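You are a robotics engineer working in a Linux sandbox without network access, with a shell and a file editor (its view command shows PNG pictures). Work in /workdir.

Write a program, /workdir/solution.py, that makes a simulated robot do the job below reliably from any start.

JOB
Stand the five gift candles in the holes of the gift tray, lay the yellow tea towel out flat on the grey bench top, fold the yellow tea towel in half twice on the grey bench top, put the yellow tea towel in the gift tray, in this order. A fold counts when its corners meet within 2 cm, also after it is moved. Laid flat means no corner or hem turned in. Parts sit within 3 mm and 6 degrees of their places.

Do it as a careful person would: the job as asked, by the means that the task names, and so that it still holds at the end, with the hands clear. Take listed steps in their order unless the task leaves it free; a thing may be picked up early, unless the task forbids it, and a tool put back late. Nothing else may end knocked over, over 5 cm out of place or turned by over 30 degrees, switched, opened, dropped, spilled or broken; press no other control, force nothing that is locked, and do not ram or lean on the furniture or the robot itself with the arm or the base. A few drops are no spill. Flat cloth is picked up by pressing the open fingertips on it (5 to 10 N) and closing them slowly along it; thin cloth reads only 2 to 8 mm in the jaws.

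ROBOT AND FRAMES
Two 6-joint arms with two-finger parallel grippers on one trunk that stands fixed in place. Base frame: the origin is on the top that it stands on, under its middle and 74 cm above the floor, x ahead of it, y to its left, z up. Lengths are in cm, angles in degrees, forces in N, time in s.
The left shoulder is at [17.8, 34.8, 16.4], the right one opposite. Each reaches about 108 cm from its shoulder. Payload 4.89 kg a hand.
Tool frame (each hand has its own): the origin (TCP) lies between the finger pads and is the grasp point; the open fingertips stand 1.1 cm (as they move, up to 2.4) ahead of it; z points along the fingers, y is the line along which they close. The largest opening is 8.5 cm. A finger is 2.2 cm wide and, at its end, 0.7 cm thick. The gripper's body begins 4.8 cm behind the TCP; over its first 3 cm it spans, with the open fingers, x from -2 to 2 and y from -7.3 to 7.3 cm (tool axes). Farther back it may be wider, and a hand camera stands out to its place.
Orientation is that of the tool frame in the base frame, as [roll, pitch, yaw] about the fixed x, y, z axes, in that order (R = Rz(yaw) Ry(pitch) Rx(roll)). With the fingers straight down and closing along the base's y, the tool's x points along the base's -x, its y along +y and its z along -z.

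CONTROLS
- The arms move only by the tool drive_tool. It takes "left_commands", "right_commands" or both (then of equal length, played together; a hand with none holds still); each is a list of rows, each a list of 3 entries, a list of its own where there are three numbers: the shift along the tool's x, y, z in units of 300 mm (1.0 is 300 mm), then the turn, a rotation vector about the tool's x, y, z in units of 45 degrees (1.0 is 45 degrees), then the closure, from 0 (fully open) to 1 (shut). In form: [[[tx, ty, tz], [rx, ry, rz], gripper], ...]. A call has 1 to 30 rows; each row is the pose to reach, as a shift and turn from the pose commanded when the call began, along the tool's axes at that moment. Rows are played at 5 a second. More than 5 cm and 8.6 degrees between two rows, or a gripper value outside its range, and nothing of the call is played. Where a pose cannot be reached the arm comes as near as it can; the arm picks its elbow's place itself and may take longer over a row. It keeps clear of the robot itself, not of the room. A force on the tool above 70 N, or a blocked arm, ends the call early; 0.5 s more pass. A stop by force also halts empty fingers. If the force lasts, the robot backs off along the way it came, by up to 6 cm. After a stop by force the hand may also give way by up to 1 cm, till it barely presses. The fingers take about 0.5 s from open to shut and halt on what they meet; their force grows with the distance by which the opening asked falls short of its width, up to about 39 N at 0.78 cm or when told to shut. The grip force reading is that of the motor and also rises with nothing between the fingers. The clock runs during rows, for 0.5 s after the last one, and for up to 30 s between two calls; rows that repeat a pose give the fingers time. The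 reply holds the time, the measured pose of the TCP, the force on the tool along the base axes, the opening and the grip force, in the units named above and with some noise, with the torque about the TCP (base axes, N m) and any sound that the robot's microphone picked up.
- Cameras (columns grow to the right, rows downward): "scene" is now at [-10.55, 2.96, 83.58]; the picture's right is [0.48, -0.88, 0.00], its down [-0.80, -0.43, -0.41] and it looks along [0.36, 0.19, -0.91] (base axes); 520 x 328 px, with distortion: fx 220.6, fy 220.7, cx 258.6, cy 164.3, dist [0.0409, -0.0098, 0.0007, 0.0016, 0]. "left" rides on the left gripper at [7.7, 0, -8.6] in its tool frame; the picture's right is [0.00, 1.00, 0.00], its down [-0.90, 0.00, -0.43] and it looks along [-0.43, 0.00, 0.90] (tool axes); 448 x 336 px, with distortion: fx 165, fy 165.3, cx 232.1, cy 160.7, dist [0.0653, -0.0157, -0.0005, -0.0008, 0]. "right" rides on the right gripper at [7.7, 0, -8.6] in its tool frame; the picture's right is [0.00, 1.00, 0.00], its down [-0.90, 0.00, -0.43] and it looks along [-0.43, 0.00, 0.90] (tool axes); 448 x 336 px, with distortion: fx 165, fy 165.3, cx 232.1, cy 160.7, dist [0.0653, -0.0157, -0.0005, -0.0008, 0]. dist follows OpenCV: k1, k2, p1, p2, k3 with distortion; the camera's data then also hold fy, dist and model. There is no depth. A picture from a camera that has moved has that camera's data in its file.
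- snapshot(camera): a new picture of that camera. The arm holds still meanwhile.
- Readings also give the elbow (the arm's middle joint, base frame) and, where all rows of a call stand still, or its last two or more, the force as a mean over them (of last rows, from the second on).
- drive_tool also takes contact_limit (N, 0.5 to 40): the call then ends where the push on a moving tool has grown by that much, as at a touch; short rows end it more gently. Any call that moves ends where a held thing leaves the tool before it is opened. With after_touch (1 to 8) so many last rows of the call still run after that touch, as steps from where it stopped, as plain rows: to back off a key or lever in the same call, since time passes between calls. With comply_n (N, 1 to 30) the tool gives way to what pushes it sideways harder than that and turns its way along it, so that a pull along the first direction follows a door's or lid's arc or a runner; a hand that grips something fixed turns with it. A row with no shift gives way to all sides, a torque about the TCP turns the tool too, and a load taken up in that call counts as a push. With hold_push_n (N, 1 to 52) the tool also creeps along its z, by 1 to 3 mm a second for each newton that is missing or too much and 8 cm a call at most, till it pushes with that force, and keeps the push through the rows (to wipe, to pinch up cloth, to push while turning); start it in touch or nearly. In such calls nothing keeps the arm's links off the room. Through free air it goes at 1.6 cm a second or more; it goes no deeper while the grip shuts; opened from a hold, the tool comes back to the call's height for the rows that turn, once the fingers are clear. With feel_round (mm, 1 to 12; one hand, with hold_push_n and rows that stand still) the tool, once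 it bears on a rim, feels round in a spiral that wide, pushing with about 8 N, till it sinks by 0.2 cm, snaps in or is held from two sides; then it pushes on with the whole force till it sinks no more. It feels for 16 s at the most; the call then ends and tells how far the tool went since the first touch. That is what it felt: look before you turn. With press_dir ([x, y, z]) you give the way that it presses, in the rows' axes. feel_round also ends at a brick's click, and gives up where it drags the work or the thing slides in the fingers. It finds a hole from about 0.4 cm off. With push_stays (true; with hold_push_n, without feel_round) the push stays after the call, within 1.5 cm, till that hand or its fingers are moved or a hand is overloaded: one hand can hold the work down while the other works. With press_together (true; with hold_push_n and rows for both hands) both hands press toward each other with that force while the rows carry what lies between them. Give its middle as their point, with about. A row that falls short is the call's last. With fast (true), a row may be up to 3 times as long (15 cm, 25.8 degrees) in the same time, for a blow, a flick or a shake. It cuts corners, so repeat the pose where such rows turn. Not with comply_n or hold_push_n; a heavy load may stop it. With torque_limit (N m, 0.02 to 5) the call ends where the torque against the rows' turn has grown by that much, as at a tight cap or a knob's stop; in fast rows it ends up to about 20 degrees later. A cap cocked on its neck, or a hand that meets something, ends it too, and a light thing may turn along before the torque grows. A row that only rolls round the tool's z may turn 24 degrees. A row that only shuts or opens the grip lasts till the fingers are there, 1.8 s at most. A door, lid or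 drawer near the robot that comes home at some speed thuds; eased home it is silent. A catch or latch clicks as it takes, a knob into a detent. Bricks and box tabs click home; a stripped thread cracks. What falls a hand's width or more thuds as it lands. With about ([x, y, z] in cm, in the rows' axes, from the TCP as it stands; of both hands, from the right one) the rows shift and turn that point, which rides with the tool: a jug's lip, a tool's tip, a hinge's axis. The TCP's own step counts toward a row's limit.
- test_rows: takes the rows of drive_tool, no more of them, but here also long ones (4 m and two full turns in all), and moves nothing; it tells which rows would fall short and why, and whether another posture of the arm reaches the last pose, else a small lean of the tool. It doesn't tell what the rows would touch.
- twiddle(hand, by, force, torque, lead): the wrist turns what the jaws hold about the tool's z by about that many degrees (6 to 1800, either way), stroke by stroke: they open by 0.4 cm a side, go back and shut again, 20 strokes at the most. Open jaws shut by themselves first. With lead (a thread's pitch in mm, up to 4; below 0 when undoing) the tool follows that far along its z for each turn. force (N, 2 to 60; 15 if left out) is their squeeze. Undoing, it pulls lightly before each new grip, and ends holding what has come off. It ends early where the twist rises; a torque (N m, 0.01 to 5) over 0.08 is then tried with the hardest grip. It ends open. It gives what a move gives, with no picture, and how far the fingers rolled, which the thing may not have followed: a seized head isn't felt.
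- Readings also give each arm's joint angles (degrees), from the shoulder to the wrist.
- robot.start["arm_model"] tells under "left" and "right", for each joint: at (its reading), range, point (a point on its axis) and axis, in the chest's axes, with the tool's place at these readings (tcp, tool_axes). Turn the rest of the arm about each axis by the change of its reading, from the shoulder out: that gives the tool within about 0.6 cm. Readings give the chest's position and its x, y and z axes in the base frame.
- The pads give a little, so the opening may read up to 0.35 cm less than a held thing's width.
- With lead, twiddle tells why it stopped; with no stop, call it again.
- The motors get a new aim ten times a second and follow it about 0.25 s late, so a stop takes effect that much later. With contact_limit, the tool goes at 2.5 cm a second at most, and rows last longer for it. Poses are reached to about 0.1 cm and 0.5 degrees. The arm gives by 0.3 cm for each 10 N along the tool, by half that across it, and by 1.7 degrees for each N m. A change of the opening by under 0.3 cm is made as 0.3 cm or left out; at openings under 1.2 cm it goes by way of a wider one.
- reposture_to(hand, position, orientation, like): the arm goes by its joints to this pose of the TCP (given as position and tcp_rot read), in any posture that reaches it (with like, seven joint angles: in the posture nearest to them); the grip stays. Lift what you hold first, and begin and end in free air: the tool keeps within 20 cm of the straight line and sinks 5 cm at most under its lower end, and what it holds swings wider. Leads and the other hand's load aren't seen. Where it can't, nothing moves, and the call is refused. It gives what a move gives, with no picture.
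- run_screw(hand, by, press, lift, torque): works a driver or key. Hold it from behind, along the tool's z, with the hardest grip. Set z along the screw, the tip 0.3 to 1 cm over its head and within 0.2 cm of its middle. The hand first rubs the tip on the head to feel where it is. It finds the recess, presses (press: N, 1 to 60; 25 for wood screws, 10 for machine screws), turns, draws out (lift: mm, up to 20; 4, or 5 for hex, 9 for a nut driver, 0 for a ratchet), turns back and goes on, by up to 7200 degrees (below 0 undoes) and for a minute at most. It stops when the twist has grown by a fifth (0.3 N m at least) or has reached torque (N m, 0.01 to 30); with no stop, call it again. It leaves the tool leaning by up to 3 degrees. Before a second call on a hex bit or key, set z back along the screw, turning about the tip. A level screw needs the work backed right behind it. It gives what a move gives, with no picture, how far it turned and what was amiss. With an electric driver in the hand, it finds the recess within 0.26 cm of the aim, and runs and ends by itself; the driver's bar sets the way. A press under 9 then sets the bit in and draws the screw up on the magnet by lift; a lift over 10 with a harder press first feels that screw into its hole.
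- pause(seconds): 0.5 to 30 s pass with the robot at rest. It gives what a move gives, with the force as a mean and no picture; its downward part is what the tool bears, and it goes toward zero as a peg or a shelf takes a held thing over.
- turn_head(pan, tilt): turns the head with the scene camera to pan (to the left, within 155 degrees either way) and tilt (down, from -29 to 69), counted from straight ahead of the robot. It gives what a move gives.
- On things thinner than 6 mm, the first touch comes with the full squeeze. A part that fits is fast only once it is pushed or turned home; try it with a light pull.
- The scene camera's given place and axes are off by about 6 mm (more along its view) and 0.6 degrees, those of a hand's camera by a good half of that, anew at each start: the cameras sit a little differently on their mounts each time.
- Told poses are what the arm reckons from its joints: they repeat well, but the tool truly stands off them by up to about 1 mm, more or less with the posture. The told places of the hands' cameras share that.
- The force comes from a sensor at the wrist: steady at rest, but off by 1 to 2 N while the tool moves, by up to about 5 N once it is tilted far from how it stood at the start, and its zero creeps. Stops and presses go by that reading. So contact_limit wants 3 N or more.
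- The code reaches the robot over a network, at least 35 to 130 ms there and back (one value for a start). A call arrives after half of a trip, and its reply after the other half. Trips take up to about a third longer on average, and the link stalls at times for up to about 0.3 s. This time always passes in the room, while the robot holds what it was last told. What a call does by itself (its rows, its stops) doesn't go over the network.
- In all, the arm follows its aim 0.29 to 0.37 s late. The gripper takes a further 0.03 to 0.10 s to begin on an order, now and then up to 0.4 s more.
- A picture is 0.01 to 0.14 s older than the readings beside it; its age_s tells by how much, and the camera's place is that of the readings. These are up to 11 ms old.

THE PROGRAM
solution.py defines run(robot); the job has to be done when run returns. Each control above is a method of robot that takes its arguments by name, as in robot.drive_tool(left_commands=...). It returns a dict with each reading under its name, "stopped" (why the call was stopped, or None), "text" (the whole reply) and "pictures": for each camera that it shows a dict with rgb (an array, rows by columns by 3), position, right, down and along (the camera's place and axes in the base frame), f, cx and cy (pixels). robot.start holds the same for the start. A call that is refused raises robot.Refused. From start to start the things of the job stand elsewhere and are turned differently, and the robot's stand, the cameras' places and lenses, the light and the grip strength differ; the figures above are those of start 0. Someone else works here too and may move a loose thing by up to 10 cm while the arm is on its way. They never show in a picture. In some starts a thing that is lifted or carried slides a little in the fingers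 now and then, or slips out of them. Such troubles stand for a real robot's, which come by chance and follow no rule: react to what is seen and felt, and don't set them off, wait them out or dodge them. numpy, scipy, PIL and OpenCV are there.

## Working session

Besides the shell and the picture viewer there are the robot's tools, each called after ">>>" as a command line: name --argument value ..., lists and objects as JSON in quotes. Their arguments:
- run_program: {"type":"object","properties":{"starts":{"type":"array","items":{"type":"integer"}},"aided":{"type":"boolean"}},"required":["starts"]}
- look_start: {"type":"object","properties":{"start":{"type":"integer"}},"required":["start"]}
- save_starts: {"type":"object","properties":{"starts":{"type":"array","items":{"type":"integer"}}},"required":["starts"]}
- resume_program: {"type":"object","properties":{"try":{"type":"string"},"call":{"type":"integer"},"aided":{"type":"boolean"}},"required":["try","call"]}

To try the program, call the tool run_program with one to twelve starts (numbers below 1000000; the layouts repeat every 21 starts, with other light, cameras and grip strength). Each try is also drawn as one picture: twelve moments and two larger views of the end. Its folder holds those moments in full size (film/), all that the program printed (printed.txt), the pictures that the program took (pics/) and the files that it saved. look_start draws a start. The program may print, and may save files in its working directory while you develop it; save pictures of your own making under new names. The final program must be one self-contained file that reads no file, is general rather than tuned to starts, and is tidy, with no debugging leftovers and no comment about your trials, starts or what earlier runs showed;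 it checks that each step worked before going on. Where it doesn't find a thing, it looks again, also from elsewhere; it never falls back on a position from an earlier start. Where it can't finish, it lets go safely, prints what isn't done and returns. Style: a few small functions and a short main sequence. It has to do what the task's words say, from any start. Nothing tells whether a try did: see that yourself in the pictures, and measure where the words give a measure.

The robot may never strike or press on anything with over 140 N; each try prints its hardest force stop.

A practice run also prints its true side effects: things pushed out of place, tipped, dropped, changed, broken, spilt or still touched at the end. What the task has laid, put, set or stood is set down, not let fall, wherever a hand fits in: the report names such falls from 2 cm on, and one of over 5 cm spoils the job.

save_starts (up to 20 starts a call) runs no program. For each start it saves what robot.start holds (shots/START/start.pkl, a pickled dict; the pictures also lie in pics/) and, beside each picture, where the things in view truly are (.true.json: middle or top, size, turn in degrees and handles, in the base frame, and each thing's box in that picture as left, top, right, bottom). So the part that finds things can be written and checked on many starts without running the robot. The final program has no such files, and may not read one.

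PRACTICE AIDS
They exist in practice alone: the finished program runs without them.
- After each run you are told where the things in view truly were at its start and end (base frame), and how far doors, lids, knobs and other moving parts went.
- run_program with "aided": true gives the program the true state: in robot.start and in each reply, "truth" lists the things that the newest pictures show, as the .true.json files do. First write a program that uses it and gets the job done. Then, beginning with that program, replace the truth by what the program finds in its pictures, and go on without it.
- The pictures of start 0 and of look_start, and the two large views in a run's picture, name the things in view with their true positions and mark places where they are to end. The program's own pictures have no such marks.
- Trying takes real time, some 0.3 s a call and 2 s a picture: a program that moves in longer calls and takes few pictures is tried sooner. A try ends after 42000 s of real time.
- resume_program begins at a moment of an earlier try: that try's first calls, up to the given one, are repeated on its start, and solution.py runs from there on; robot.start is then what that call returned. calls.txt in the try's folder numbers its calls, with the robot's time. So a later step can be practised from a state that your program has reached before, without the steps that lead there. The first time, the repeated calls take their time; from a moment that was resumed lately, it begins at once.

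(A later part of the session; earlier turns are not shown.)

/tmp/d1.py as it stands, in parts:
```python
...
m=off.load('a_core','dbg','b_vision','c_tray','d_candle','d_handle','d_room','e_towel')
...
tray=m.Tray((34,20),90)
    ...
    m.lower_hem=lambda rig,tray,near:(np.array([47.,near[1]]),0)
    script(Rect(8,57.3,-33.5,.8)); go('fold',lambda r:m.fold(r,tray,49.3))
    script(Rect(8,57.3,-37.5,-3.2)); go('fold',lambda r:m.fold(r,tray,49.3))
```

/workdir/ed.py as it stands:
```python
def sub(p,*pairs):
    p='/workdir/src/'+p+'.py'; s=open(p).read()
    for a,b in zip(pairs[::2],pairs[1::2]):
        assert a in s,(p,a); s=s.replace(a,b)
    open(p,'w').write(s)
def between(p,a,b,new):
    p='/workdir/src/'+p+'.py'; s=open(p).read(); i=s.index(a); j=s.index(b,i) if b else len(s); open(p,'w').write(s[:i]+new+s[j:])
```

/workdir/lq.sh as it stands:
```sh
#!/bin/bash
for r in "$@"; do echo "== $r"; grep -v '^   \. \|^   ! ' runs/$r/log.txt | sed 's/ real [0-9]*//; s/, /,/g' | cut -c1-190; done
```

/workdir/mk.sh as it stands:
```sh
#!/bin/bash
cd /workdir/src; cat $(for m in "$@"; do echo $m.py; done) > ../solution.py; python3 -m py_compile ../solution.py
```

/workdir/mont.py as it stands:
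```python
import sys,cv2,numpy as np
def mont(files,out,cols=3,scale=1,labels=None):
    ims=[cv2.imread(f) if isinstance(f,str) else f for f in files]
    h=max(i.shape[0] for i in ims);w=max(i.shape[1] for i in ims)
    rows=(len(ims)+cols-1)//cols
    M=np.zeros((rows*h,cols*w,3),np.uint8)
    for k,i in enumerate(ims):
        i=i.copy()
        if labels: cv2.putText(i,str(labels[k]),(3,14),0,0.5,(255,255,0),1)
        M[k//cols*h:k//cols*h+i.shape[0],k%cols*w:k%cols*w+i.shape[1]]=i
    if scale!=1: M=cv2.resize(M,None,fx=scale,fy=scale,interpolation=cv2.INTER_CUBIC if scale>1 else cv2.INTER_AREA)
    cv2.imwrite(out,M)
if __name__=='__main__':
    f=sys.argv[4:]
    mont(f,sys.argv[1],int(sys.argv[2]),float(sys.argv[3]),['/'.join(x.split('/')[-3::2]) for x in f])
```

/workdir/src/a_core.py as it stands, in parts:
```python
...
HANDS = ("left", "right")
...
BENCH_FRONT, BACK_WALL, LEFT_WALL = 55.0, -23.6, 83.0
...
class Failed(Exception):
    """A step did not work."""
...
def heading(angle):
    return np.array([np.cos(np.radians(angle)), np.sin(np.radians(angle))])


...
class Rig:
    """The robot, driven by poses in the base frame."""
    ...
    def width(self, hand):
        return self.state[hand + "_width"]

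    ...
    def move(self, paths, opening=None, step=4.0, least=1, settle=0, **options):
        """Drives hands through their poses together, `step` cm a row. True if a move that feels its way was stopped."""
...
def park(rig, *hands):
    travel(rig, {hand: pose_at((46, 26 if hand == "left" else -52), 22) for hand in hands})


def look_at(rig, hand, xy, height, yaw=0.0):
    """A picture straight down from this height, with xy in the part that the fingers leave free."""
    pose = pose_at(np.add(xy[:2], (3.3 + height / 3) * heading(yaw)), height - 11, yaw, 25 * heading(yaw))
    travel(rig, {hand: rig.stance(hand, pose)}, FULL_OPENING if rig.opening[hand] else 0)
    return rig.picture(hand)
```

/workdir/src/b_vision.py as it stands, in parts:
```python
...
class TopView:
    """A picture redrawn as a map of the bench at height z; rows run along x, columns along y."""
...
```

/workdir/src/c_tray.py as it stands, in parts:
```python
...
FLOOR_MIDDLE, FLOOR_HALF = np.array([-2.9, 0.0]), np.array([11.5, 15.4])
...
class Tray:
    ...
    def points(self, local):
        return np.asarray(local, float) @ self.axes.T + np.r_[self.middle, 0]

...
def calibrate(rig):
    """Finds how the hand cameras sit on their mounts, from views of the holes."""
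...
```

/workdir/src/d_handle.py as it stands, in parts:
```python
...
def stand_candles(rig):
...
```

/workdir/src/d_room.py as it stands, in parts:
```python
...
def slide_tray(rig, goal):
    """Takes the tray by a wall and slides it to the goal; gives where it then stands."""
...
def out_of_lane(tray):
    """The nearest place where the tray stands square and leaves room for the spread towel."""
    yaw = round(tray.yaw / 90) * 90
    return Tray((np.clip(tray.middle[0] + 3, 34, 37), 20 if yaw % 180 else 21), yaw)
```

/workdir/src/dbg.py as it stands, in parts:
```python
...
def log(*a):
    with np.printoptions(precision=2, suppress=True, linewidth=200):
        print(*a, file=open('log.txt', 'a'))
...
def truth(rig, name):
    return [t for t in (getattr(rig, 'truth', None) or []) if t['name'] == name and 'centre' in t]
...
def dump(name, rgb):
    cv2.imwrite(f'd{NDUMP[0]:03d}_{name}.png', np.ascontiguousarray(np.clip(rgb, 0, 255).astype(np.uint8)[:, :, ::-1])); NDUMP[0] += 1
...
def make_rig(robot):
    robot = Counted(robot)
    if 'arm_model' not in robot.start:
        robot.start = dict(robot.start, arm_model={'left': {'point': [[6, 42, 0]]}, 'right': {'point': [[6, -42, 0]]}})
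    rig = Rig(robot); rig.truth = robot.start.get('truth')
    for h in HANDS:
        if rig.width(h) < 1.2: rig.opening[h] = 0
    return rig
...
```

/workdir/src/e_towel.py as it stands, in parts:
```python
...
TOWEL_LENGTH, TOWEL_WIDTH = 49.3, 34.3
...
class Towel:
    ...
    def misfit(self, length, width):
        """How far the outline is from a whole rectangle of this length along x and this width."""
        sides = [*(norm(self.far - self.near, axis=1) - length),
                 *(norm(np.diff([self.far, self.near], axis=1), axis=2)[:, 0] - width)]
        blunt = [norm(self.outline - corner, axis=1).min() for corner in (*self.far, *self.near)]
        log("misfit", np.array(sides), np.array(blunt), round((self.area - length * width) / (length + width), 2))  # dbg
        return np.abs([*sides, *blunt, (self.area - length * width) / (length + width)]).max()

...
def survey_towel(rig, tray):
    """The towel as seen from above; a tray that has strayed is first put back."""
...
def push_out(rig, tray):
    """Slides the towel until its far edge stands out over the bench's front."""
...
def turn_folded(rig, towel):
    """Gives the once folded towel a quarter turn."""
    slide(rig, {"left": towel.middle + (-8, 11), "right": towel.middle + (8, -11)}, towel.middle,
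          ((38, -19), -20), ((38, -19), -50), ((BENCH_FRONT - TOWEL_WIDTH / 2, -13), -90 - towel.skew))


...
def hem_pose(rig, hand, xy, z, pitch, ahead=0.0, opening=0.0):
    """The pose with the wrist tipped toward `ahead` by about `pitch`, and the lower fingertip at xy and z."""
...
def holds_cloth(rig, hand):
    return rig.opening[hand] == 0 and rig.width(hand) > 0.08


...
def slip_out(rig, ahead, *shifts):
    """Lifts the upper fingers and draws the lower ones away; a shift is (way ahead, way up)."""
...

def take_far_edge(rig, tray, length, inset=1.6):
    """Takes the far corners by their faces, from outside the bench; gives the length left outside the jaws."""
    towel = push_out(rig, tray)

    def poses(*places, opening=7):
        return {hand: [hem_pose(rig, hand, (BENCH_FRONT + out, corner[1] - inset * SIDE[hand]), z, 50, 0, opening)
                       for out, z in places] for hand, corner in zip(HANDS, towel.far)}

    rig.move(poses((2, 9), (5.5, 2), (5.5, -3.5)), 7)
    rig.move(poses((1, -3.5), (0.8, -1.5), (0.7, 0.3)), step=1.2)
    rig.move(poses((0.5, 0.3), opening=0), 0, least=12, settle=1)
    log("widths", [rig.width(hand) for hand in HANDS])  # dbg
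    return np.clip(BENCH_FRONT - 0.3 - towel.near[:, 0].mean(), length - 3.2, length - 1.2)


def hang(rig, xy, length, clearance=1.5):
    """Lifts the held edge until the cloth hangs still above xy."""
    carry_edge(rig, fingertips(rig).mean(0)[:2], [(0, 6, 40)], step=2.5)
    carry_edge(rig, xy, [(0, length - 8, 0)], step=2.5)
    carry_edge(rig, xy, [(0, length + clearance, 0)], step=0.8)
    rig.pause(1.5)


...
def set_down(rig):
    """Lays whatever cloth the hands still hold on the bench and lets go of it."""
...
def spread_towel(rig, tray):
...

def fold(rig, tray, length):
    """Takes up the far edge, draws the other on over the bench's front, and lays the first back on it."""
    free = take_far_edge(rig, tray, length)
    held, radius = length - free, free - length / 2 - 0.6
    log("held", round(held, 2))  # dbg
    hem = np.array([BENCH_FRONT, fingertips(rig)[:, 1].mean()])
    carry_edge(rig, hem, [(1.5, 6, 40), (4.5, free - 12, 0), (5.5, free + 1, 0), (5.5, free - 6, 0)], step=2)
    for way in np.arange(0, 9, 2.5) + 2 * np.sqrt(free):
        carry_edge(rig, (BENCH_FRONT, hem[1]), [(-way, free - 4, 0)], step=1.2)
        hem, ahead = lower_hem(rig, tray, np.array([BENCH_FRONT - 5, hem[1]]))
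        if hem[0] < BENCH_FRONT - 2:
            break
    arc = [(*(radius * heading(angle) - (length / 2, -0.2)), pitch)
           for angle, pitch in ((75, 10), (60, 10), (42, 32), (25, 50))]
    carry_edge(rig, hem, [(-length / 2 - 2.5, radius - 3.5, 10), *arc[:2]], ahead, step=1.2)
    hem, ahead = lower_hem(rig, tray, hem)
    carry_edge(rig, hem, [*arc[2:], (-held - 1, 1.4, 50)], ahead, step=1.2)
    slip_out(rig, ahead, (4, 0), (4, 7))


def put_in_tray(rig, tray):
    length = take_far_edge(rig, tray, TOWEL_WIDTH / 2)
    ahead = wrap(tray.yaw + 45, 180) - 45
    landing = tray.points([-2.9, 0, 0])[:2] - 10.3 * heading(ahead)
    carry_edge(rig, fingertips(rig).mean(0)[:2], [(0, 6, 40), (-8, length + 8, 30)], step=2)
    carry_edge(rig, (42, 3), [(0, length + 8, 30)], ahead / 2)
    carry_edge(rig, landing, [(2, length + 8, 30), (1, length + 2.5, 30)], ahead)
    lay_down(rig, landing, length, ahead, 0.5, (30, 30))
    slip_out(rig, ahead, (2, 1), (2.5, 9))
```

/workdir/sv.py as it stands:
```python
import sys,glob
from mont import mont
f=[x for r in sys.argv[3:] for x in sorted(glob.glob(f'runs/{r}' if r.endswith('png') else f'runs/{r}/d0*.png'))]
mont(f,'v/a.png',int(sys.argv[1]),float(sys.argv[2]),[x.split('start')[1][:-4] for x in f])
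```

```bash
cd /workdir; ./lq.sh $(ls runs | tail -1) | grep -v "area\|contrast\|mount" | cut -c1-150; python3 sv.py 5 0.75 $(ls runs | tail -1)
```

```text
== 035_start0
# survey call 6 t 286.5 [[55.2,-32.4,0.3],[54.8,1.6,0.1],[5.8,1.4,0.1],[6.0,-32.9,0.1]] 0.99 0.9
# survey call 14 t 303.4 [[58.0,-33.0,-0.7],[57.4,0.9,-0.8],[8.4,0.6,0.1],[8.5,-33.4,0.1]] 1.0 0.7
widths [0.16,0.16]
held 2.59
# carry call 20 t 325.5 [[41.3,-32.8,45.6],[41.4,0.5,45.3],[49.8,0.6,0.1],[49.7,-33.4,0.1]] 0.21 45.6
under [49.4  1.4] [ 49. -34.]
# carry call 25 t 335.4 [[35.7,-33.1,21.7],[36.0,0.2,21.4],[49.4,0.6,0.1],[49.5,-33.3,0.2]] 0.49 21.7
under [49.4  1.2] [ 48.8 -33.8]
# carry call 29 t 340.7 [[47.4,-33.2,3.2],[47.8,0.0,3.1],[50.4,0.2,0.1],[48.6,-34.0,0.2]] 0.49 3.2
# slip_out call 32 t 345.1 [[49.0,-33.8,0.3],[50.3,0.1,0.3],[50.4,0.2,0.1],[48.7,-33.9,0.1]] 0.5 1.8
STAGE fold1 32
# survey call 35 t 354.7 [[49.0,-33.8,0.3],[50.3,0.1,0.3],[50.4,0.2,0.1],[48.7,-33.9,0.1]] 0.5 1.8
misfit [-0.33 -0.18  0.38  0.82] [0.75 0.55 0.35 0.34] -0.0
# survey call 44 t 382.0 [[20.7,-26.3,0.3],[54.8,-25.0,0.3],[55.0,-25.2,0.1],[20.6,-25.9,0.1]] 0.51 1.9
# survey call 52 t 398.5 [[23.6,-25.8,0.3],[57.6,-25.1,0.2],[57.7,-25.1,-0.4],[23.5,-25.4,0.1]] 0.5 1.7
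widths [0.24,0.24]
held 2.2
# carry call 58 t 418.8 [[48.7,-25.8,0.1],[43.7,-25.4,30.9],[43.8,-24.8,30.8],[49.1,-25.4,0.2]] 0.11 31.3
under [50.2 -1.2] [ 49.2 -26.2]
# carry call 62 t 425.9 [[48.6,-25.8,0.1],[39.6,-25.5,15.4],[39.8,-24.9,15.3],[49.1,-25.4,0.2]] 0.26 15.8
under [50.  -1.2] [ 49.  -26.2]
# carry call 66 t 430.2 [[47.8,-26.0,0.1],[47.9,-25.8,3.3],[47.9,-25.2,3.1],[48.3,-25.6,0.2]] 0.25 3.6
# slip_out call 69 t 434.7 [[47.8,-26.0,0.1],[48.9,-26.3,0.5],[48.9,-25.7,0.3],[48.3,-25.6,0.2]] 0.26 2.4
STAGE fold2 69
# survey call 72 t 444.1 [[47.8,-26.0,0.1],[48.9,-26.3,0.5],[48.9,-25.7,0.3],[48.3,-25.6,0.2]] 0.26 2.4
misfit [-0.59 -0.62  0.52  0.74] [0.95 0.74 0.49 0.4 ] -0.22
# survey call 75 t 447.7 [[47.8,-26.0,0.1],[48.9,-26.3,0.5],[48.9,-25.7,0.3],[48.3,-25.6,0.2]] 0.26 2.4
   !! stopped in row 2 (left hand): the held thing left the tool; the commanded pose is now the measured one
# survey call 84 t 467.3 [[56.8,-26.0,0.1],[57.9,-26.1,0.5],[57.8,-25.6,0.3],[57.2,-25.5,0.2]] 0.25 2.0
widths [0.4,0.64]
# carry call 90 t 486.7 [[33.9,-6.3,23.0],[34.5,-6.8,24.9],[34.9,-6.4,24.8],[34.8,-6.2,24.1]] 0.08 25.0
# carry call 92 t 492.8 [[23.5,25.7,17.7],[23.9,24.9,19.6],[24.3,24.8,19.5],[24.4,25.1,18.8]] 0.08 19.6
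# carry call 94 t 496.9 [[23.7,12.8,3.0],[24.0,12.0,4.9],[24.5,12.0,4.7],[24.6,12.3,4.0]] 0.24 4.9
# slip_out call 97 t 501.6 [[23.8,11.2,0.6],[23.6,10.5,1.0],[24.1,10.3,0.8],[24.3,10.5,0.6]] 0.25 2.3
# STAGE tray call 100 t 511.1 [[23.8,11.2,0.6],[23.6,10.5,1.0],[24.1,10.3,0.8],[24.3,10.5,0.6]] 0.25 2.3
```

View /workdir/v/a.png

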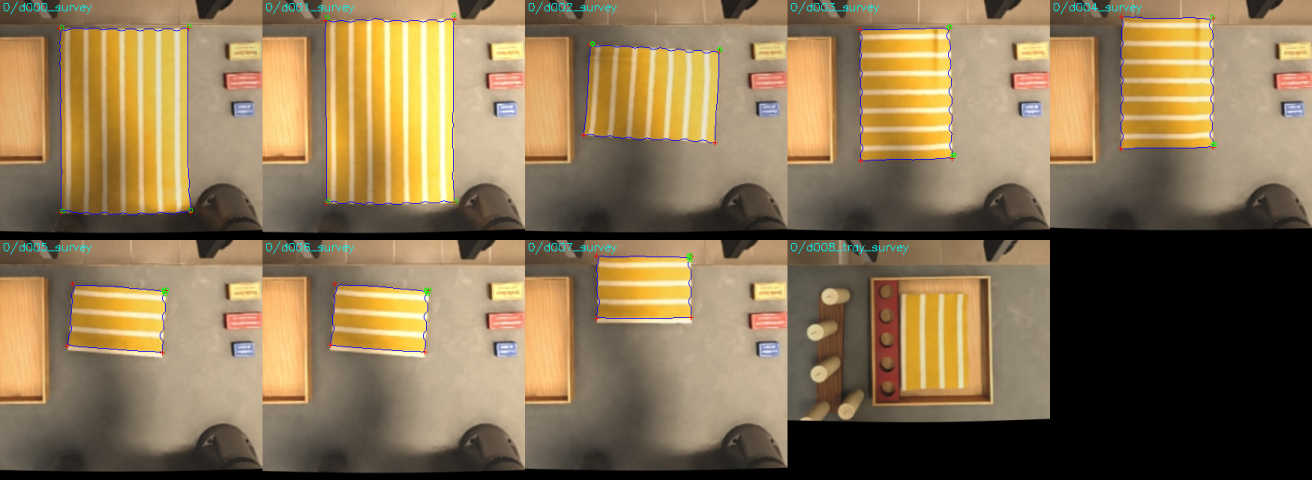

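```bash
cd /workdir && python3 - <<'E'
from ed import *
between('e_towel','def take_far_edge','def hang','''def grip_corners(rig, ys):
    """Comes from outside the bench and closes on the overhang at these two y. Lets go unless both hands hold it."""
    def poses(*places, opening=7):
        return {hand: [hem_pose(rig, hand, (BENCH_FRONT + out, y), z, 50, 0, opening) for out, z in places]
                for hand, y in zip(HANDS, ys)}

    rig.move(poses((2, 9), (5.5, 2), (5.5, -3.5)), 7)
    rig.move(poses((1, -3.5), (0.8, -1.5), (0.7, 0.3)), step=1.2)
    rig.move(poses((0.5, 0.3), opening=0), 0, least=12, settle=1)
    log("widths", [rig.width(hand) for hand in HANDS])  # dbg
    if all(holds_cloth(rig, hand) for hand in HANDS):
        return True
    rig.move(poses((0.7, 0.3), (0.8, -1.5), (1, -3.5), (5.5, -3.5), (5.5, 2), (2, 9)), 7, step=2)
    return False


def take_far_edge(rig, tray, length, inset=1.6):
    """Takes the far corners by their faces; gives how much of the towel's length is left outside the jaws."""
    for _ in range(3):
        towel = push_out(rig, tray)
        if grip_corners(rig, towel.far[:, 1] + (-inset, inset)):
            return np.clip(BENCH_FRONT - 0.3 - towel.near[:, 0].mean(), length - 3.2, length - 1.2)
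    raise Failed("the fingers don't get hold of the towel's corners")


''')
sub('e_towel','landing = tray.points([-2.9, 0, 0])[:2] - 10.3 * heading(ahead)','landing = tray.points([FLOOR_MIDDLE[0] - 0.9, 0, 0])[:2] - 9.4 * heading(ahead)',
'free - length / 2 - 0.6','free - length / 2 - 0.75',
'def fold(rig, tray, length):','def fold(rig, tray, length, width):',
'''    slip_out(rig, ahead, (4, 0), (4, 7))
''','''    slip_out(rig, ahead, (4, 0), (4, 7))
    towel = survey_towel(rig, tray)
    log_fold(rig)  # dbg
    if towel.misfit(length / 2, width) > 2.2:
        raise Failed("the towel's corners don't meet")
    return towel
''','''def put_in_tray(rig, tray):
''','''def put_in_tray(rig, tray):
    """Carries the folded towel by its open edge and lays it on the tray's floor, clear of the candles."""
''','''    slip_out(rig, ahead, (2, 1), (2.5, 9))
''','''    slip_out(rig, ahead, (2, 1), (2.5, 9))
    park(rig, *HANDS)
    dump("tray_survey", TopView(look_at(rig, "left", tray.middle, 40), 1).rgb[360:40:-1, 640:290:-1]); log_fold(rig)  # dbg


def pack_towel(rig, tray):
    for _ in range(3):
        spread_towel(rig, tray)
        log("STAGE flat", rig.robot.n)  # dbg
        try:
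            turn_folded(rig, fold(rig, tray, TOWEL_LENGTH, TOWEL_WIDTH))
            fold(rig, tray, TOWEL_WIDTH, TOWEL_LENGTH / 2)
            return put_in_tray(rig, tray)
        except Failed as trouble:
            print("Starting over with the towel:", trouble)
            log("TROUBLE", trouble)  # dbg
            set_down(rig)
    raise Failed("the folded towel is not in the tray")
''')
open('src/dbg.py','a').write('''def log_fold(rig):
    for t in truth(rig, 'yellow tea towel'):
        c = np.array(t['own_corners']); d = np.sort([norm(a - b) for a, b in itertools.combinations(c, 2)])
        log('STAGE fold', rig.robot.n, d[d < 12].round(1), t['top_z'], t['centre'])
''')
open('src/f_main.py','w').write('''

# ---------------------------------------------------------------- the job

def run(robot):
    rig = Rig(robot)
    rig = make_rig(robot)  # dbg
    to_do = ["stand the candles in the tray", "spread and fold the towel and lay it in the tray", "put the tray back"]
    try:
        calibrate(rig)
        log("mount", {h: m.round(3).tolist() for h, m in rig.mount.items()})  # dbg
        home = stand_candles(rig)
        to_do.pop(0)
        log("STAGE candles", rig.robot.n)  # dbg
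        try:
            pack_towel(rig, slide_tray(rig, out_of_lane(home)))
            to_do.pop(0)
        finally:
            park(rig, "right")
            slide_tray(rig, home)
            to_do.pop()
    except (Failed, robot.Refused) as trouble:
        print(f"Not done: {'; '.join(to_do)}. Reason: {trouble}")
        log("FAILED", trouble)  # dbg
''')
E
sed -i 's/m.fold(r,tray,49.3)/m.fold(r,tray,49.3,34.3)/; s/-33.5,.8))/-33.5,.8),Rect(25,49.6,-33.5,.8))/; s/-37.5,-3.2))/-37.5,-3.2),Rect(25,49.6,-33.5,.8))/' /tmp/d1.py; python3 /tmp/d1.py | tail -8; echo './mk.sh a_core dbg b_vision c_tray d_candle d_handle d_room e_towel f_main' > all.sh; sh all.sh
```

```text
put (37, 20, 90)
put (37, 20, -90)
  gap ((np.float64(3.4), 'w1', 'w2'), [[48.0, 31.0, 21.0, 0.0, -30.0, -180.0], [26.0, 31.0, 21.0, 0.0, -30.0, 0.0]])
  gap ((np.float64(3.4), 'w1', 'w2'), [[48.0, 31.0, 18.0, 0.0, -30.0, -180.0], [26.0, 31.0, 18.0, 0.0, -30.0, 0.0]])
put (34, 21, 0)
put (37, 21, 180)
fold
fold
```

>>> run_program --starts '[31,43,44,46,47,48,50,58]' --aided true

```text
start 31: the program ran to its end; ended at 996 s after 400 calls; force stops 0; side effects: none; picture: runs/036_start31/film.png
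truly, at the start (base frame, cm): gift tray middle [26.8, 16.3, 1.5], turned 12.0 degrees; gift candle middle [48.6, 44.0, 3.5], turned 86.0 degrees; gift candle middle [41.8, 52.4, 1.9], turned -7.0 degrees; gift candle middle [37.2, 38.1, 3.0], turned -165.0 degrees; gift candle middle [17.5, 56.4, 1.9], turned -115.0 degrees; yellow tea towel middle [40.4, -10.0, 2.1], its own corners [[28.6, -13.4, 0.1], [36.1, -7.0, 0.1], [37.3, -2.3, 0.1], [55.2, -20.2, 0.1]], 25% lying open; grey bench top top [15.7, -10.4, 0.0], turned -90.0 degrees; gift tray top [23.9, 15.7, 0.5], turned 12.0 degrees; candle board middle [35.0, 44.9, 0.5], turned 86.0 degrees
truly, at the end (base frame, cm): gift tray middle [27.2, 16.6, 1.5], turned 10.0 degrees; gift candle middle [37.5, 24.7, 3.1], turned 61.0 degrees; gift candle middle [38.5, 18.6, 3.1], turned -18.0 degrees; gift candle middle [40.6, 6.3, 3.1], turned -102.0 degrees; gift candle middle [39.6, 12.4, 3.1], turned -168.0 degrees; gift candle middle [36.4, 30.7, 3.1], turned 150.0 degrees; yellow tea towel middle [33.4, -16.0, 1.3], its own corners [[44.1, -9.0, 0.1], [16.4, -4.1, 0.1], [50.6, -29.4, 0.1], [18.7, -28.0, 1.5]], 38% lying open; grey bench top top [15.7, -10.4, 0.0], turned -90.0 degrees; gift tray top [24.4, 16.1, 0.5], turned 10.0 degrees; tealight pack middle [49.2, -46.8, 1.0], turned 93.0 degrees; birthday candle pack middle [41.4, -46.8, 0.9], turned 93.0 degrees; green mailer right inner wall middle [39.5, -58.6, 0.2], turned to 0.0 degrees (shut 90.0, open 0.0); green mailer right wall top middle [39.5, -62.1, 0.2], turned to 0.0 degrees (shut 90.0, open 0.0); matchbox middle [33.8, -46.8, 0.8], turned 93.0 degrees; green mailer right front ear middle [48.6, -66.7, 0.2], turned to -0.0 degrees (shut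 90.0, open 0.0); green mailer right outer wall middle [39.5, -65.7, 0.2], turned to -0.0 degrees (shut 90.0, open 0.0)
truly, parts that move: green mailer right inner wall turns from 90 (shut) to 0 (open) degrees: 0 at the start, 0 to 0 on the way, 0 at the end; green mailer right wall top turns from 90 (shut) to 0 (open) degrees: 0 at the start, 0 to 0 on the way, 0 at the end; green mailer right front ear turns from 90 (shut) to 0 (open) degrees: -0 at the start, -0 to -0 on the way, -0 at the end; green mailer right outer wall turns from 90 (shut) to 0 (open) degrees: -0 at the start, -0 to -0 on the way, -0 at the end; green mailer right back ear turns from 90 (shut) to 0 (open) degrees: 0 at the start, 0 to 0 on the way, 0 at the end; green mailer right lid wing turns from 90 (shut) to 0 (open) degrees: 0 at the start, 0 to 0 on the way, 0 at the end
Not done: spread and fold the towel and lay it in the tray. Reason: the towel does not lie flat

start 43: the program ran to its end; ended at 1042 s after 427 calls; force stops 0; side effects: none; picture: runs/036_start43/film.png
truly, at the start (base frame, cm): gift tray middle [35.3, 21.2, 1.5], turned -86.0 degrees; gift candle middle [49.9, 48.5, 3.5], turned 97.0 degrees; gift candle middle [43.1, 47.7, 3.5], turned 97.0 degrees; gift candle middle [36.4, 46.8, 3.5], turned 97.0 degrees; gift candle middle [29.6, 46.0, 3.5], turned 97.0 degrees; gift candle middle [23.9, 46.5, 3.5], turned 119.0 degrees; yellow tea towel middle [39.0, -8.9, 2.1], its own corners [[28.8, -15.9, 0.1], [33.8, -7.3, 0.1], [34.6, -0.3, 0.9], [53.5, -11.9, 0.1]], 24% lying open; grey bench top top [15.7, -10.3, 0.0], turned -90.0 degrees; gift tray top [35.1, 24.1, 0.5], turned -86.0 degrees; green t-shirt middle [15.6, 69.3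, 3.6], its own corners (two of the hem, then the upper outer ends) [[23.6, 69.0, 0.3], [16.1, 67.1, 0.2], [13.8, 79.3, 0.1], [21.6, 62.2, 0.3]], the middle of its top edge [6.3, 74.7, 0.2], 18% lying open; candle board middle [36.4, 46.8, 0.5], turned 97.0 degrees
truly, at the end (base frame, cm): gift tray middle [35.4, 20.8, 1.5], turned -86.0 degrees; gift candle middle [48.7, 10.3, 3.1], turned 26.0 degrees; gift candle middle [42.5, 9.8, 3.1], turned -10.0 degrees; gift candle middle [30.1, 8.8, 3.1], turned -11.0 degrees; gift candle middle [36.2, 9.4, 3.1], turned -23.0 degrees; gift candle middle [24.0, 8.4, 3.1], turned 165.0 degrees; yellow tea towel middle [36.6, -17.1, 1.0], its own corners [[16.9, -5.0, 0.1], [50.3, -0.1, 0.1], [50.3, -35.7, 0.1], [19.3, -29.7, 2.7]], 60% lying open; grey bench top top [15.7, -10.3, 0.0], turned -90.0 degrees; gift tray top [35.2, 23.7, 0.5], turned -86.0 degrees; tealight pack middle [49.2, -46.8, 1.0], turned 93.0 degrees; birthday candle pack middle [41.4, -46.8, 0.9], turned 93.0 degrees; green mailer right inner wall middle [39.5, -58.6, 0.2], turned to 0.0 degrees (shut 90.0, open 0.0); green mailer right wall top middle [39.5, -62.1, 0.2], turned to 0.0 degrees (shut 90.0, open 0.0); matchbox middle [33.8, -46.8, 0.8], turned 93.0 degrees; green mailer right front ear middle [48.6, -66.7, 0.2], turned to -0.0 degrees (shut 90.0, open 0.0); green mailer right outer wall middle [39.5, -65.7, 0.2], turned to -0.0 degrees (shut 90.0, open 0.0)
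truly, parts that move: green mailer right inner wall turns from 90 (shut) to 0 (open) degrees: 0 at the start, 0 to 0 on the way, 0 at the end; green mailer right front ear turns from 90 (shut) to 0 (open) degrees: -0 at the start, -0 to -0 on the way, -0 at the end; green mailer right outer wall turns from 90 (shut) to 0 (open) degrees: -0 at the start, -0 to -0 on the way, -0 at the end; green mailer front wall turns from 90 (shut) to 0 (open) degrees: 0 at the start, 0 to 0 on the way, 0 at the end; green mailer right wall top turns from 90 (shut) to 0 (open) degrees: 0 at the start, 0 to 0 on the way, 0 at the end; green mailer right back ear turns from 90 (shut) to 0 (open) degrees: 0 at the start, 0 to 0 on the way, 0 at the end; green mailer right lid wing turns from 90 (shut) to 0 (open) degrees: 0 at the start, 0 to 0 on the way, 0 at the end
Not done: spread and fold the towel and lay it in the tray. Reason: the towel does not lie flat

start 44: the program ran to its end; ended at 1988 s after 697 calls; force stops 0; side effects: none; picture: runs/036_start44/film.png
truly, at the start (base frame, cm): gift tray middle [30.7, 19.1, 1.5], turned -105.0 degrees; gift candle middle [50.9, 45.2, 3.5], turned 90.0 degrees; gift candle middle [44.1, 45.1, 3.5], turned 90.0 degrees; gift candle middle [37.3, 45.1, 3.5], turned 90.0 degrees; gift candle middle [30.1, 53.2, 1.9], turned -1.0 degrees; gift candle middle [23.7, 45.0, 3.5], turned 90.0 degrees; yellow tea towel middle [41.7, -6.7, 2.3], its own corners [[31.6, -13.7, 0.1], [36.7, -5.9, 0.1], [41.2, -0.9, 3.3], [57.3, -9.4, -0.8]], 22% lying open; grey bench top top [15.7, -10.4, 0.0], turned -90.0 degrees; gift tray top [31.5, 21.9, 0.5], turned -105.0 degrees; green t-shirt middle [15.7, 69.3,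 3.6], its own corners (two of the hem, then the upper outer ends) [[23.6, 69.0, 0.3], [16.1, 67.1, 0.2], [13.8, 79.3, 0.1], [21.6, 62.2, 0.3]], the middle of its top edge [6.3, 74.6, 0.2], 18% lying open; candle board middle [37.3, 45.1, 0.5], turned 90.0 degrees
truly, at the end (base frame, cm): gift tray middle [36.0, 17.5, 1.5], turned -99.0 degrees; gift candle middle [34.0, 6.1, 3.1], turned -26.0 degrees; gift candle middle [27.9, 7.2, 3.1], turned -35.0 degrees; gift candle middle [40.1, 5.1, 3.1], turned -48.0 degrees; gift candle middle [39.4, 20.2, 3.1], turned 14.0 degrees; gift candle middle [21.8, 8.2, 3.1], turned 94.0 degrees; yellow tea towel middle [42.8, -6.0, 2.1], its own corners [[31.6, -13.7, 0.1], [36.7, -5.9, 0.1], [43.6, 2.0, 3.3], [57.7, -10.2, -1.2]], 23% lying open; grey bench top top [15.7, -10.4, 0.0], turned -90.0 degrees; gift tray top [36.4, 20.3, 0.5], turned -99.0 degrees; tealight pack middle [49.2, -46.8, 1.0], turned 93.0 degrees; birthday candle pack middle [41.4, -46.8, 0.9], turned 93.0 degrees; green mailer right inner wall middle [39.5, -58.6, 0.2], turned to 0.0 degrees (shut 90.0, open 0.0); green mailer right wall top middle [39.5, -62.1, 0.2], turned to 0.0 degrees (shut 90.0, open 0.0); matchbox middle [33.8, -46.8, 0.8], turned 93.0 degrees; green mailer right front ear middle [48.6, -66.7, 0.2], turned to -0.0 degrees (shut 90.0, open 0.0); green mailer right outer wall middle [39.5, -65.7, 0.2], turned to -0.0 degrees (shut 90.0, open 0.0)
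truly, parts that move: green mailer right inner wall turns from 90 (shut) to 0 (open) degrees: 0 at the start, 0 to 0 on the way, 0 at the end; green mailer front wall turns from 90 (shut) to 0 (open) degrees: 0 at the start, 0 to 0 on the way, 0 at the end; green mailer right front ear turns from 90 (shut) to 0 (open) degrees: -0 at the start, -0 to -0 on the way, -0 at the end; green mailer right lid wing turns from 90 (shut) to 0 (open) degrees: 0 at the start, 0 to 0 on the way, 0 at the end; green mailer right back ear turns from 90 (shut) to 0 (open) degrees: 0 at the start, 0 to 0 on the way, 0 at the end; green mailer back wall turns from 90 (shut) to 0 (open) degrees: -0 at the start, -0 to -0 on the way, -0 at the end; green mailer right outer wall turns from 90 (shut) to 0 (open) degrees: -0 at the start, -0 to -0 on the way, -0 at the end; green mailer right wall top turns from 90 (shut) to 0 (open) degrees: 0 at the start, 0 to 0 on the way, 0 at the end
Not done: stand the candles in the tray; spread and fold the towel and lay it in the tray; put the tray back. Reason: not all candles stand in their holes

start 46: the program ran to its end; ended at 848 s after 374 calls; force stops 0; side effects: none; picture: runs/036_start46/film.png
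truly, at the start (base frame, cm): gift tray middle [29.8, 16.3, 1.5], turned 108.0 degrees; gift candle middle [51.3, 45.2, 3.5], turned 55.0 degrees; gift candle middle [42.9, 42.2, 3.5], turned -175.0 degrees; gift candle middle [36.4, 41.1, 3.5], turned -144.0 degrees; gift candle middle [29.9, 46.4, 3.5], turned 134.0 degrees; gift candle middle [22.0, 44.2, 3.5], turned 89.0 degrees; yellow tea towel middle [30.9, -11.1, 2.0], its own corners [[19.2, -15.7, 0.1], [25.7, -9.3, 0.1], [27.1, -4.6, 0.1], [49.3, -16.7, 0.1]], 25% lying open; grey bench top top [15.7, -10.4, 0.0], turned -90.0 degrees; gift tray top [30.7, 13.6, 0.5], turned 108.0 degrees; tealight pack middle [49.2, -46.8, 1.0], turned 93.0 degrees; birthday candle pack middle [41.4, -46.8, 0.9], turned 93.0 degrees; green t-shirt middle [15.7, 69.3, 3.6], its own corners (two of the hem, then the upper outer ends) [[23.6, 69.0, 0.3], [16.1, 67.1, 0.2], [13.8, 79.3, 0.1], [21.6, 62.2, 0.3]], the middle of its top edge [6.3, 74.6, 0.2], 18% lying open; matchbox middle [33.8, -46.8, 0.8], turned 93.0 degrees; candle board middle [35.6, 43.9, 0.5], turned 89.0 degrees; green mailer right inner wall middle [39.5, -58.6, 0.2], turned to 0.0 degrees (shut 90.0, open 0.0); green mailer right wall top middle [39.5, -62.1, 0.2], turned to 0.0 degrees (shut 90.0, open 0.0)
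truly, at the end (base frame, cm): gift tray middle [29.6, 17.9, 1.5], turned 102.0 degrees; gift candle middle [21.2, 28.0, 3.1], turned 1.0 degrees; gift candle middle [39.5, 31.7, 3.1], turned 166.0 degrees; gift candle middle [33.4, 30.5, 3.1], turned 127.0 degrees; gift candle middle [27.3, 29.2, 3.1], turned 55.0 degrees; gift candle middle [15.1, 26.7, 3.1], turned 61.0 degrees; yellow tea towel middle [30.2, 15.0, 1.0], its own corners [[19.4, 3.9, 0.6], [19.7, 5.6, 0.9], [20.7, 4.7, 0.8], [22.4, 4.4, 1.0]], 27% lying open; grey bench top top [15.7, -10.4, 0.0], turned -90.0 degrees; gift tray top [30.2, 15.1, 0.5], turned 102.0 degrees; tealight pack middle [49.2, -46.8, 1.0], turned 93.0 degrees; birthday candle pack middle [41.4, -46.8, 0.9], turned 93.0 degrees; green mailer right inner wall middle [39.5, -58.6, 0.2], turned to 0.0 degrees (shut 90.0, open 0.0); green mailer right wall top middle [39.5, -62.1, 0.2], turned to 0.0 degrees (shut 90.0, open 0.0); matchbox middle [33.8, -46.8, 0.8], turned 93.0 degrees; candle board middle [35.6, 43.9, 0.5], turned 89.0 degrees; green mailer right front ear middle [48.6, -66.7, 0.2], turned to -0.0 degrees (shut 90.0, open 0.0)
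truly, parts that move: green mailer right inner wall turns from 90 (shut) to 0 (open) degrees: 0 at the start, 0 to 0 on the way, 0 at the end; green mailer right wall top turns from 90 (shut) to 0 (open) degrees: 0 at the start, 0 to 0 on the way, 0 at the end; green mailer right front ear turns from 90 (shut) to 0 (open) degrees: -0 at the start, -0 to -0 on the way, -0 at the end; green mailer right outer wall turns from 90 (shut) to 0 (open) degrees: -0 at the start, -0 to -0 on the way, -0 at the end; green mailer right back ear turns from 90 (shut) to 0 (open) degrees: 0 at the start, 0 to 0 on the way, 0 at the end
Not done: put the tray back. Reason: the tray does not slide to its place

start 47: the program ran to its end; ended at 1310 s after 549 calls; force stops 1, the hardest at 93 N; side effects: none; picture: runs/036_start47/film.png
truly, at the start (base frame, cm): gift tray middle [33.3, 17.2, 1.5], turned -178.0 degrees; gift candle middle [46.8, 50.5, 1.9], turned -2.0 degrees; gift candle middle [39.4, 40.5, 3.5], turned -92.0 degrees; gift candle middle [33.9, 42.6, 3.5], turned 86.0 degrees; gift candle middle [25.1, 40.6, 3.5], turned 159.0 degrees; gift candle middle [19.0, 51.4, 1.9], turned -2.0 degrees; yellow tea towel middle [31.8, -11.0, 2.0], its own corners [[21.5, -17.0, 0.1], [27.8, -9.6, 0.1], [29.3, -3.1, 2.0], [48.8, -14.4, 0.1]], 23% lying open; grey bench top top [15.7, -10.4, 0.0], turned -90.0 degrees; gift tray top [36.2, 17.3, 0.5], turned -178.0 degrees; tealight pack middle [49.2, -46.8, 1.0], turned 93.0 degrees; birthday candle pack middle [41.4, -46.8, 0.9], turned 93.0 degrees; matchbox middle [33.8, -46.8, 0.8], turned 93.0 degrees
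truly, at the end (base frame, cm): gift tray middle [33.4, 17.1, 1.5], turned -178.0 degrees; gift candle middle [22.5, 4.3, 3.1], turned 87.0 degrees; gift candle middle [22.1, 10.5, 3.1], turned -139.0 degrees; gift candle middle [21.8, 16.6, 3.1], turned 63.0 degrees; gift candle middle [21.3, 29.0, 3.1], turned 100.0 degrees; gift candle middle [21.6, 22.8, 3.1], turned -93.0 degrees; yellow tea towel middle [29.6, -20.4, 0.6], its own corners [[28.8, -2.1, 2.0], [40.3, 1.3, 0.2], [48.9, -32.1, 0.1], [30.9, -38.3, 0.1]], 57% lying open; grey bench top top [15.7, -10.4, 0.0], turned -90.0 degrees; gift tray top [36.3, 17.2, 0.5], turned -178.0 degrees; tealight pack middle [49.2, -46.8, 1.0], turned 93.0 degrees; birthday candle pack middle [41.4, -46.8, 0.9], turned 93.0 degrees; green mailer right inner wall middle [39.5, -58.6, 0.2], turned to 0.0 degrees (shut 90.0, open 0.0); green mailer right wall top middle [39.5, -62.1, 0.2], turned to 0.0 degrees (shut 90.0, open 0.0); matchbox middle [33.8, -46.8, 0.8], turned 93.0 degrees; green mailer right front ear middle [48.6, -66.7, 0.2], turned to -0.0 degrees (shut 90.0, open 0.0); green mailer right outer wall middle [39.5, -65.7, 0.2], turned to -0.0 degrees (shut 90.0, open 0.0)
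truly, parts that move: green mailer right inner wall turns from 90 (shut) to 0 (open) degrees: 0 at the start, 0 to 0 on the way, 0 at the end; green mailer right wall top turns from 90 (shut) to 0 (open) degrees: 0 at the start, 0 to 0 on the way, 0 at the end; green mailer right front ear turns from 90 (shut) to 0 (open) degrees: -0 at the start, -0 to -0 on the way, -0 at the end; green mailer right outer wall turns from 90 (shut) to 0 (open) degrees: -0 at the start, -0 to -0 on the way, -0 at the end; green mailer front wall turns from 90 (shut) to 0 (open) degrees: 0 at the start, 0 to 0 on the way, 0 at the end; green mailer right lid wing turns from 90 (shut) to 0 (open) degrees: 0 at the start, 0 to 0 on the way, 0 at the end; green mailer lid turns from 90 (shut) to 0 (open) degrees: -0 at the start, -0 to -0 on the way, -0 at the end; green mailer right back ear turns from 90 (shut) to 0 (open) degrees: 0 at the start, 0 to 0 on the way, 0 at the end
Starting over with the towel: stopped in row 8 (right hand): the force on the tool passed its limit at 93 N (the readings are from after the stop); the commanded pose is now the measured one
Starting over with the towel: the towel's corners don't meet
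Not done: spread and fold the towel and lay it in the tray. Reason: the towel does not lie flat

start 48: the program ran to its end; ended at 456 s after 187 calls; force stops 0; side effects: none; picture: runs/036_start48/film.png
truly, at the start (base frame, cm): gift tray middle [37.3, 15.5, 1.5], turned 95.0 degrees; gift candle middle [42.9, 35.3, 1.9], turned 177.0 degrees; gift candle middle [42.4, 51.8, 1.9], turned -179.0 degrees; gift candle middle [51.2, 36.0, 1.9], turned 3.0 degrees; gift candle middle [30.2, 35.4, 1.9], turned -180.0 degrees; yellow tea towel middle [29.6, -11.5, 2.3], its own corners [[20.3, -20.0, 0.1], [23.5, -11.5, 0.1], [22.3, -5.9, 0.1], [47.2, -12.1, 0.1]], 23% lying open; grey bench top top [15.7, -10.4, 0.0], turned -90.0 degrees; gift tray top [37.6, 12.6, 0.5], turned 95.0 degrees; tealight pack middle [49.2, -46.8, 1.0], turned 93.0 degrees; birthday candle pack middle [41.4, -46.8, 0.9], turned 93.0 degrees; candle board middle [36.1, 43.8, 0.5], turned 91.0 degrees; matchbox middle [33.8, -46.8, 0.8], turned 93.0 degrees
truly, at the end (base frame, cm): gift tray middle [37.2, 15.9, 1.5], turned 94.0 degrees; gift candle middle [36.5, 27.4, 3.1], turned -40.0 degrees; gift candle middle [42.7, 27.8, 3.1], turned -52.0 degrees; gift candle middle [30.3, 27.0, 3.1], turned 175.0 degrees; gift candle middle [48.8, 28.2, 3.1], turned 139.0 degrees; gift candle middle [24.1, 26.6, 3.1], turned 141.0 degrees; yellow tea towel middle [29.6, -11.5, 2.3], its own corners [[20.3, -20.0, 0.1], [23.5, -11.5, 0.1], [22.4, -5.9, 0.1], [47.2, -12.1, 0.1]], 23% lying open; grey bench top top [15.7, -10.4, 0.0], turned -90.0 degrees; gift tray top [37.4, 13.0, 0.5], turned 94.0 degrees; tealight pack middle [49.2, -46.8, 1.0], turned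 93.0 degrees; birthday candle pack middle [41.4, -46.8, 0.9], turned 93.0 degrees; green mailer right inner wall middle [39.5, -58.6, 0.2], turned to 0.0 degrees (shut 90.0, open 0.0); green mailer right wall top middle [39.5, -62.1, 0.2], turned to 0.0 degrees (shut 90.0, open 0.0); matchbox middle [33.8, -46.8, 0.8], turned 93.0 degrees; green mailer right front ear middle [48.6, -66.7, 0.2], turned to -0.0 degrees (shut 90.0, open 0.0); green mailer right outer wall middle [39.5, -65.7, 0.2], turned to -0.0 degrees (shut 90.0, open 0.0)
truly, parts that move: green mailer right inner wall turns from 90 (shut) to 0 (open) degrees: 0 at the start, 0 to 0 on the way, 0 at the end; green mailer right wall top turns from 90 (shut) to 0 (open) degrees: 0 at the start, 0 to 0 on the way, 0 at the end; green mailer right front ear turns from 90 (shut) to 0 (open) degrees: -0 at the start, -0 to -0 on the way, -0 at the end; green mailer right outer wall turns from 90 (shut) to 0 (open) degrees: -0 at the start, -0 to -0 on the way, -0 at the end; green mailer front wall turns from 90 (shut) to 0 (open) degrees: 0 at the start, 0 to 0 on the way, 0 at the end; green mailer right lid wing turns from 90 (shut) to 0 (open) degrees: 0 at the start, 0 to 0 on the way, 0 at the end
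Not done: spread and fold the towel and lay it in the tray. Reason: the tray does not slide to its place

start 50: the program ran to its end; ended at 1071 s after 430 calls; force stops 0; side effects: none; picture: runs/036_start50/film.png
truly, at the start (base frame, cm): gift tray middle [32.8, 16.5, 1.5], turned 13.0 degrees; gift candle middle [50.1, 51.8, 1.9], turned -178.0 degrees; gift candle middle [43.3, 44.2, 3.5], turned 92.0 degrees; gift candle middle [32.6, 36.3, 1.9], turned -172.0 degrees; gift candle middle [33.3, 46.9, 3.5], turned 30.0 degrees; gift candle middle [18.8, 44.8, 3.0], turned 76.0 degrees; yellow tea towel middle [39.0, -12.2, 1.9], its own corners [[27.7, -14.7, 0.1], [35.7, -9.7, 0.1], [36.9, -3.5, 0.1], [51.8, -25.4, 0.1]], 25% lying open; grey bench top top [15.7, -10.3, 0.0], turned -90.0 degrees; gift tray top [29.9, 15.8, 0.5], turned 13.0 degrees; green t-shirt middle [15.6, 69.3, 3.6], its own corners (two of the hem, then the upper outer ends) [[23.6, 69.0, 0.3], [16.1, 67.1, 0.2], [13.8, 79.3, 0.1], [21.6, 62.2, 0.3]], the middle of its top edge [6.3, 74.7, 0.2], 18% lying open; tealight pack middle [49.2, -46.8, 1.0], turned 93.0 degrees; candle board middle [36.5, 44.0, 0.5], turned 92.0 degrees; birthday candle pack middle [41.4, -46.8, 0.9], turned 93.0 degrees; matchbox middle [33.8, -46.8, 0.8], turned 93.0 degrees
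truly, at the end (base frame, cm): gift tray middle [33.0, 16.4, 1.5], turned 12.0 degrees; gift candle middle [44.3, 18.8, 3.1], turned 83.0 degrees; gift candle middle [43.0, 24.9, 3.1], turned 69.0 degrees; gift candle middle [41.7, 30.9, 3.1], turned -95.0 degrees; gift candle middle [46.9, 6.6, 3.1], turned -75.0 degrees; gift candle middle [45.6, 12.7, 3.1], turned -116.0 degrees; yellow tea towel middle [38.8, -16.2, 0.9], its own corners [[19.5, -27.8, 1.8], [48.5, -37.8, 0.6], [52.2, -6.2, 0.1], [20.3, -5.5, 2.1]], 61% lying open; grey bench top top [15.7, -10.3, 0.0], turned -90.0 degrees; gift tray top [30.2, 15.8, 0.5], turned 12.0 degrees; tealight pack middle [49.2, -46.8, 1.0], turned 93.0 degrees; birthday candle pack middle [41.4, -46.8, 0.9], turned 93.0 degrees; green mailer right inner wall middle [39.5, -58.6, 0.2], turned to 0.0 degrees (shut 90.0, open 0.0); green mailer right wall top middle [39.5, -62.1, 0.2], turned to 0.0 degrees (shut 90.0, open 0.0); matchbox middle [33.8, -46.8, 0.8], turned 93.0 degrees; green mailer right front ear middle [48.6, -66.7, 0.2], turned to -0.0 degrees (shut 90.0, open 0.0); green mailer right outer wall middle [39.5, -65.7, 0.2], turned to -0.0 degrees (shut 90.0, open 0.0)
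truly, parts that move: green mailer right inner wall turns from 90 (shut) to 0 (open) degrees: 0 at the start, 0 to 0 on the way, 0 at the end; green mailer right front ear turns from 90 (shut) to 0 (open) degrees: -0 at the start, -0 to -0 on the way, -0 at the end; green mailer right outer wall turns from 90 (shut) to 0 (open) degrees: -0 at the start, -0 to -0 on the way, -0 at the end; green mailer right wall top turns from 90 (shut) to 0 (open) degrees: 0 at the start, 0 to 0 on the way, 0 at the end; green mailer right lid wing turns from 90 (shut) to 0 (open) degrees: 0 at the start, 0 to 0 on the way, 0 at the end; green mailer right back ear turns from 90 (shut) to 0 (open) degrees: 0 at the start, 0 to 0 on the way, 0 at the end
Not done: spread and fold the towel and lay it in the tray. Reason: the towel does not lie flat

start 58: the program ran to its end; ended at 1638 s after 715 calls; force stops 0; side effects: none; picture: runs/036_start58/film.png
truly, at the start (base frame, cm): gift tray middle [29.6, 17.6, 1.5], turned 80.0 degrees; gift candle middle [50.3, 44.1, 3.5], turned 22.0 degrees; gift candle middle [44.7, 47.3, 3.5], turned 88.0 degrees; gift candle middle [39.0, 47.5, 3.5], turned -55.0 degrees; gift candle middle [31.5, 44.7, 3.5], turned -26.0 degrees; gift candle middle [24.7, 39.6, 2.6], turned 20.0 degrees; yellow tea towel middle [32.0, -9.2, 2.0], its own corners [[20.8, -14.7, 0.1], [27.3, -7.3, 0.1], [31.5, -3.3, 1.7], [49.4, -15.4, 0.1]], 25% lying open; grey bench top top [15.7, -10.4, 0.0], turned -90.0 degrees; gift tray top [29.1, 14.7, 0.5], turned 80.0 degrees; green t-shirt middle [15.7, 69.3, 3.6], its own corners (two of the hem, then the upper outer ends) [[23.6, 69.0, 0.3], [16.1, 67.1, 0.2], [13.8, 79.3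, 0.1], [21.6, 62.2, 0.3]], the middle of its top edge [6.3, 74.6, 0.2], 18% lying open; candle board middle [37.9, 47.5, 0.5], turned 88.0 degrees; tealight pack middle [49.2, -46.8, 1.0], turned 93.0 degrees
truly, at the end (base frame, cm): gift tray middle [29.9, 17.4, 1.5], turned 80.0 degrees; gift candle middle [44.1, 26.6, 3.1], turned -4.0 degrees; gift candle middle [31.9, 28.8, 3.1], turned -9.0 degrees; gift candle middle [38.0, 27.7, 3.1], turned -18.0 degrees; gift candle middle [25.8, 29.8, 3.1], turned -86.0 degrees; gift candle middle [19.7, 30.8, 3.1], turned -27.0 degrees; yellow tea towel middle [29.0, 14.5, 1.0], its own corners [[14.9, 8.1, 0.6], [16.9, 8.4, 1.4], [16.7, 8.3, 1.2], [18.2, 7.3, 0.7]], 27% lying open; grey bench top top [15.7, -10.4, 0.0], turned -90.0 degrees; gift tray top [29.4, 14.6, 0.5], turned 80.0 degrees; tealight pack middle [49.2, -46.8, 1.0], turned 93.0 degrees; birthday candle pack middle [41.4, -46.8, 0.9], turned 93.0 degrees; green mailer right inner wall middle [39.5, -58.6, 0.2], turned to 0.0 degrees (shut 90.0, open 0.0); green mailer right wall top middle [39.5, -62.1, 0.2], turned to 0.0 degrees (shut 90.0, open 0.0); matchbox middle [33.8, -46.8, 0.8], turned 93.0 degrees; green mailer right front ear middle [48.6, -66.7, 0.2], turned to -0.0 degrees (shut 90.0, open 0.0); green mailer right outer wall middle [39.5, -65.7, 0.2], turned to -0.0 degrees (shut 90.0, open 0.0)
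truly, parts that move: green mailer right inner wall turns from 90 (shut) to 0 (open) degrees: 0 at the start, 0 to 0 on the way, 0 at the end; green mailer right front ear turns from 90 (shut) to 0 (open) degrees: -0 at the start, -0 to -0 on the way, -0 at the end; green mailer right wall top turns from 90 (shut) to 0 (open) degrees: 0 at the start, 0 to 0 on the way, 0 at the end; green mailer right outer wall turns from 90 (shut) to 0 (open) degrees: -0 at the start, -0 to -0 on the way, -0 at the end; green mailer right back ear turns from 90 (shut) to 0 (open) degrees: 0 at the start, 0 to 0 on the way, 0 at the end; green mailer right lid wing turns from 90 (shut) to 0 (open) degrees: 0 at the start, 0 to 0 on the way, 0 at the end
Starting over with the towel: the towel's corners don't meet
```

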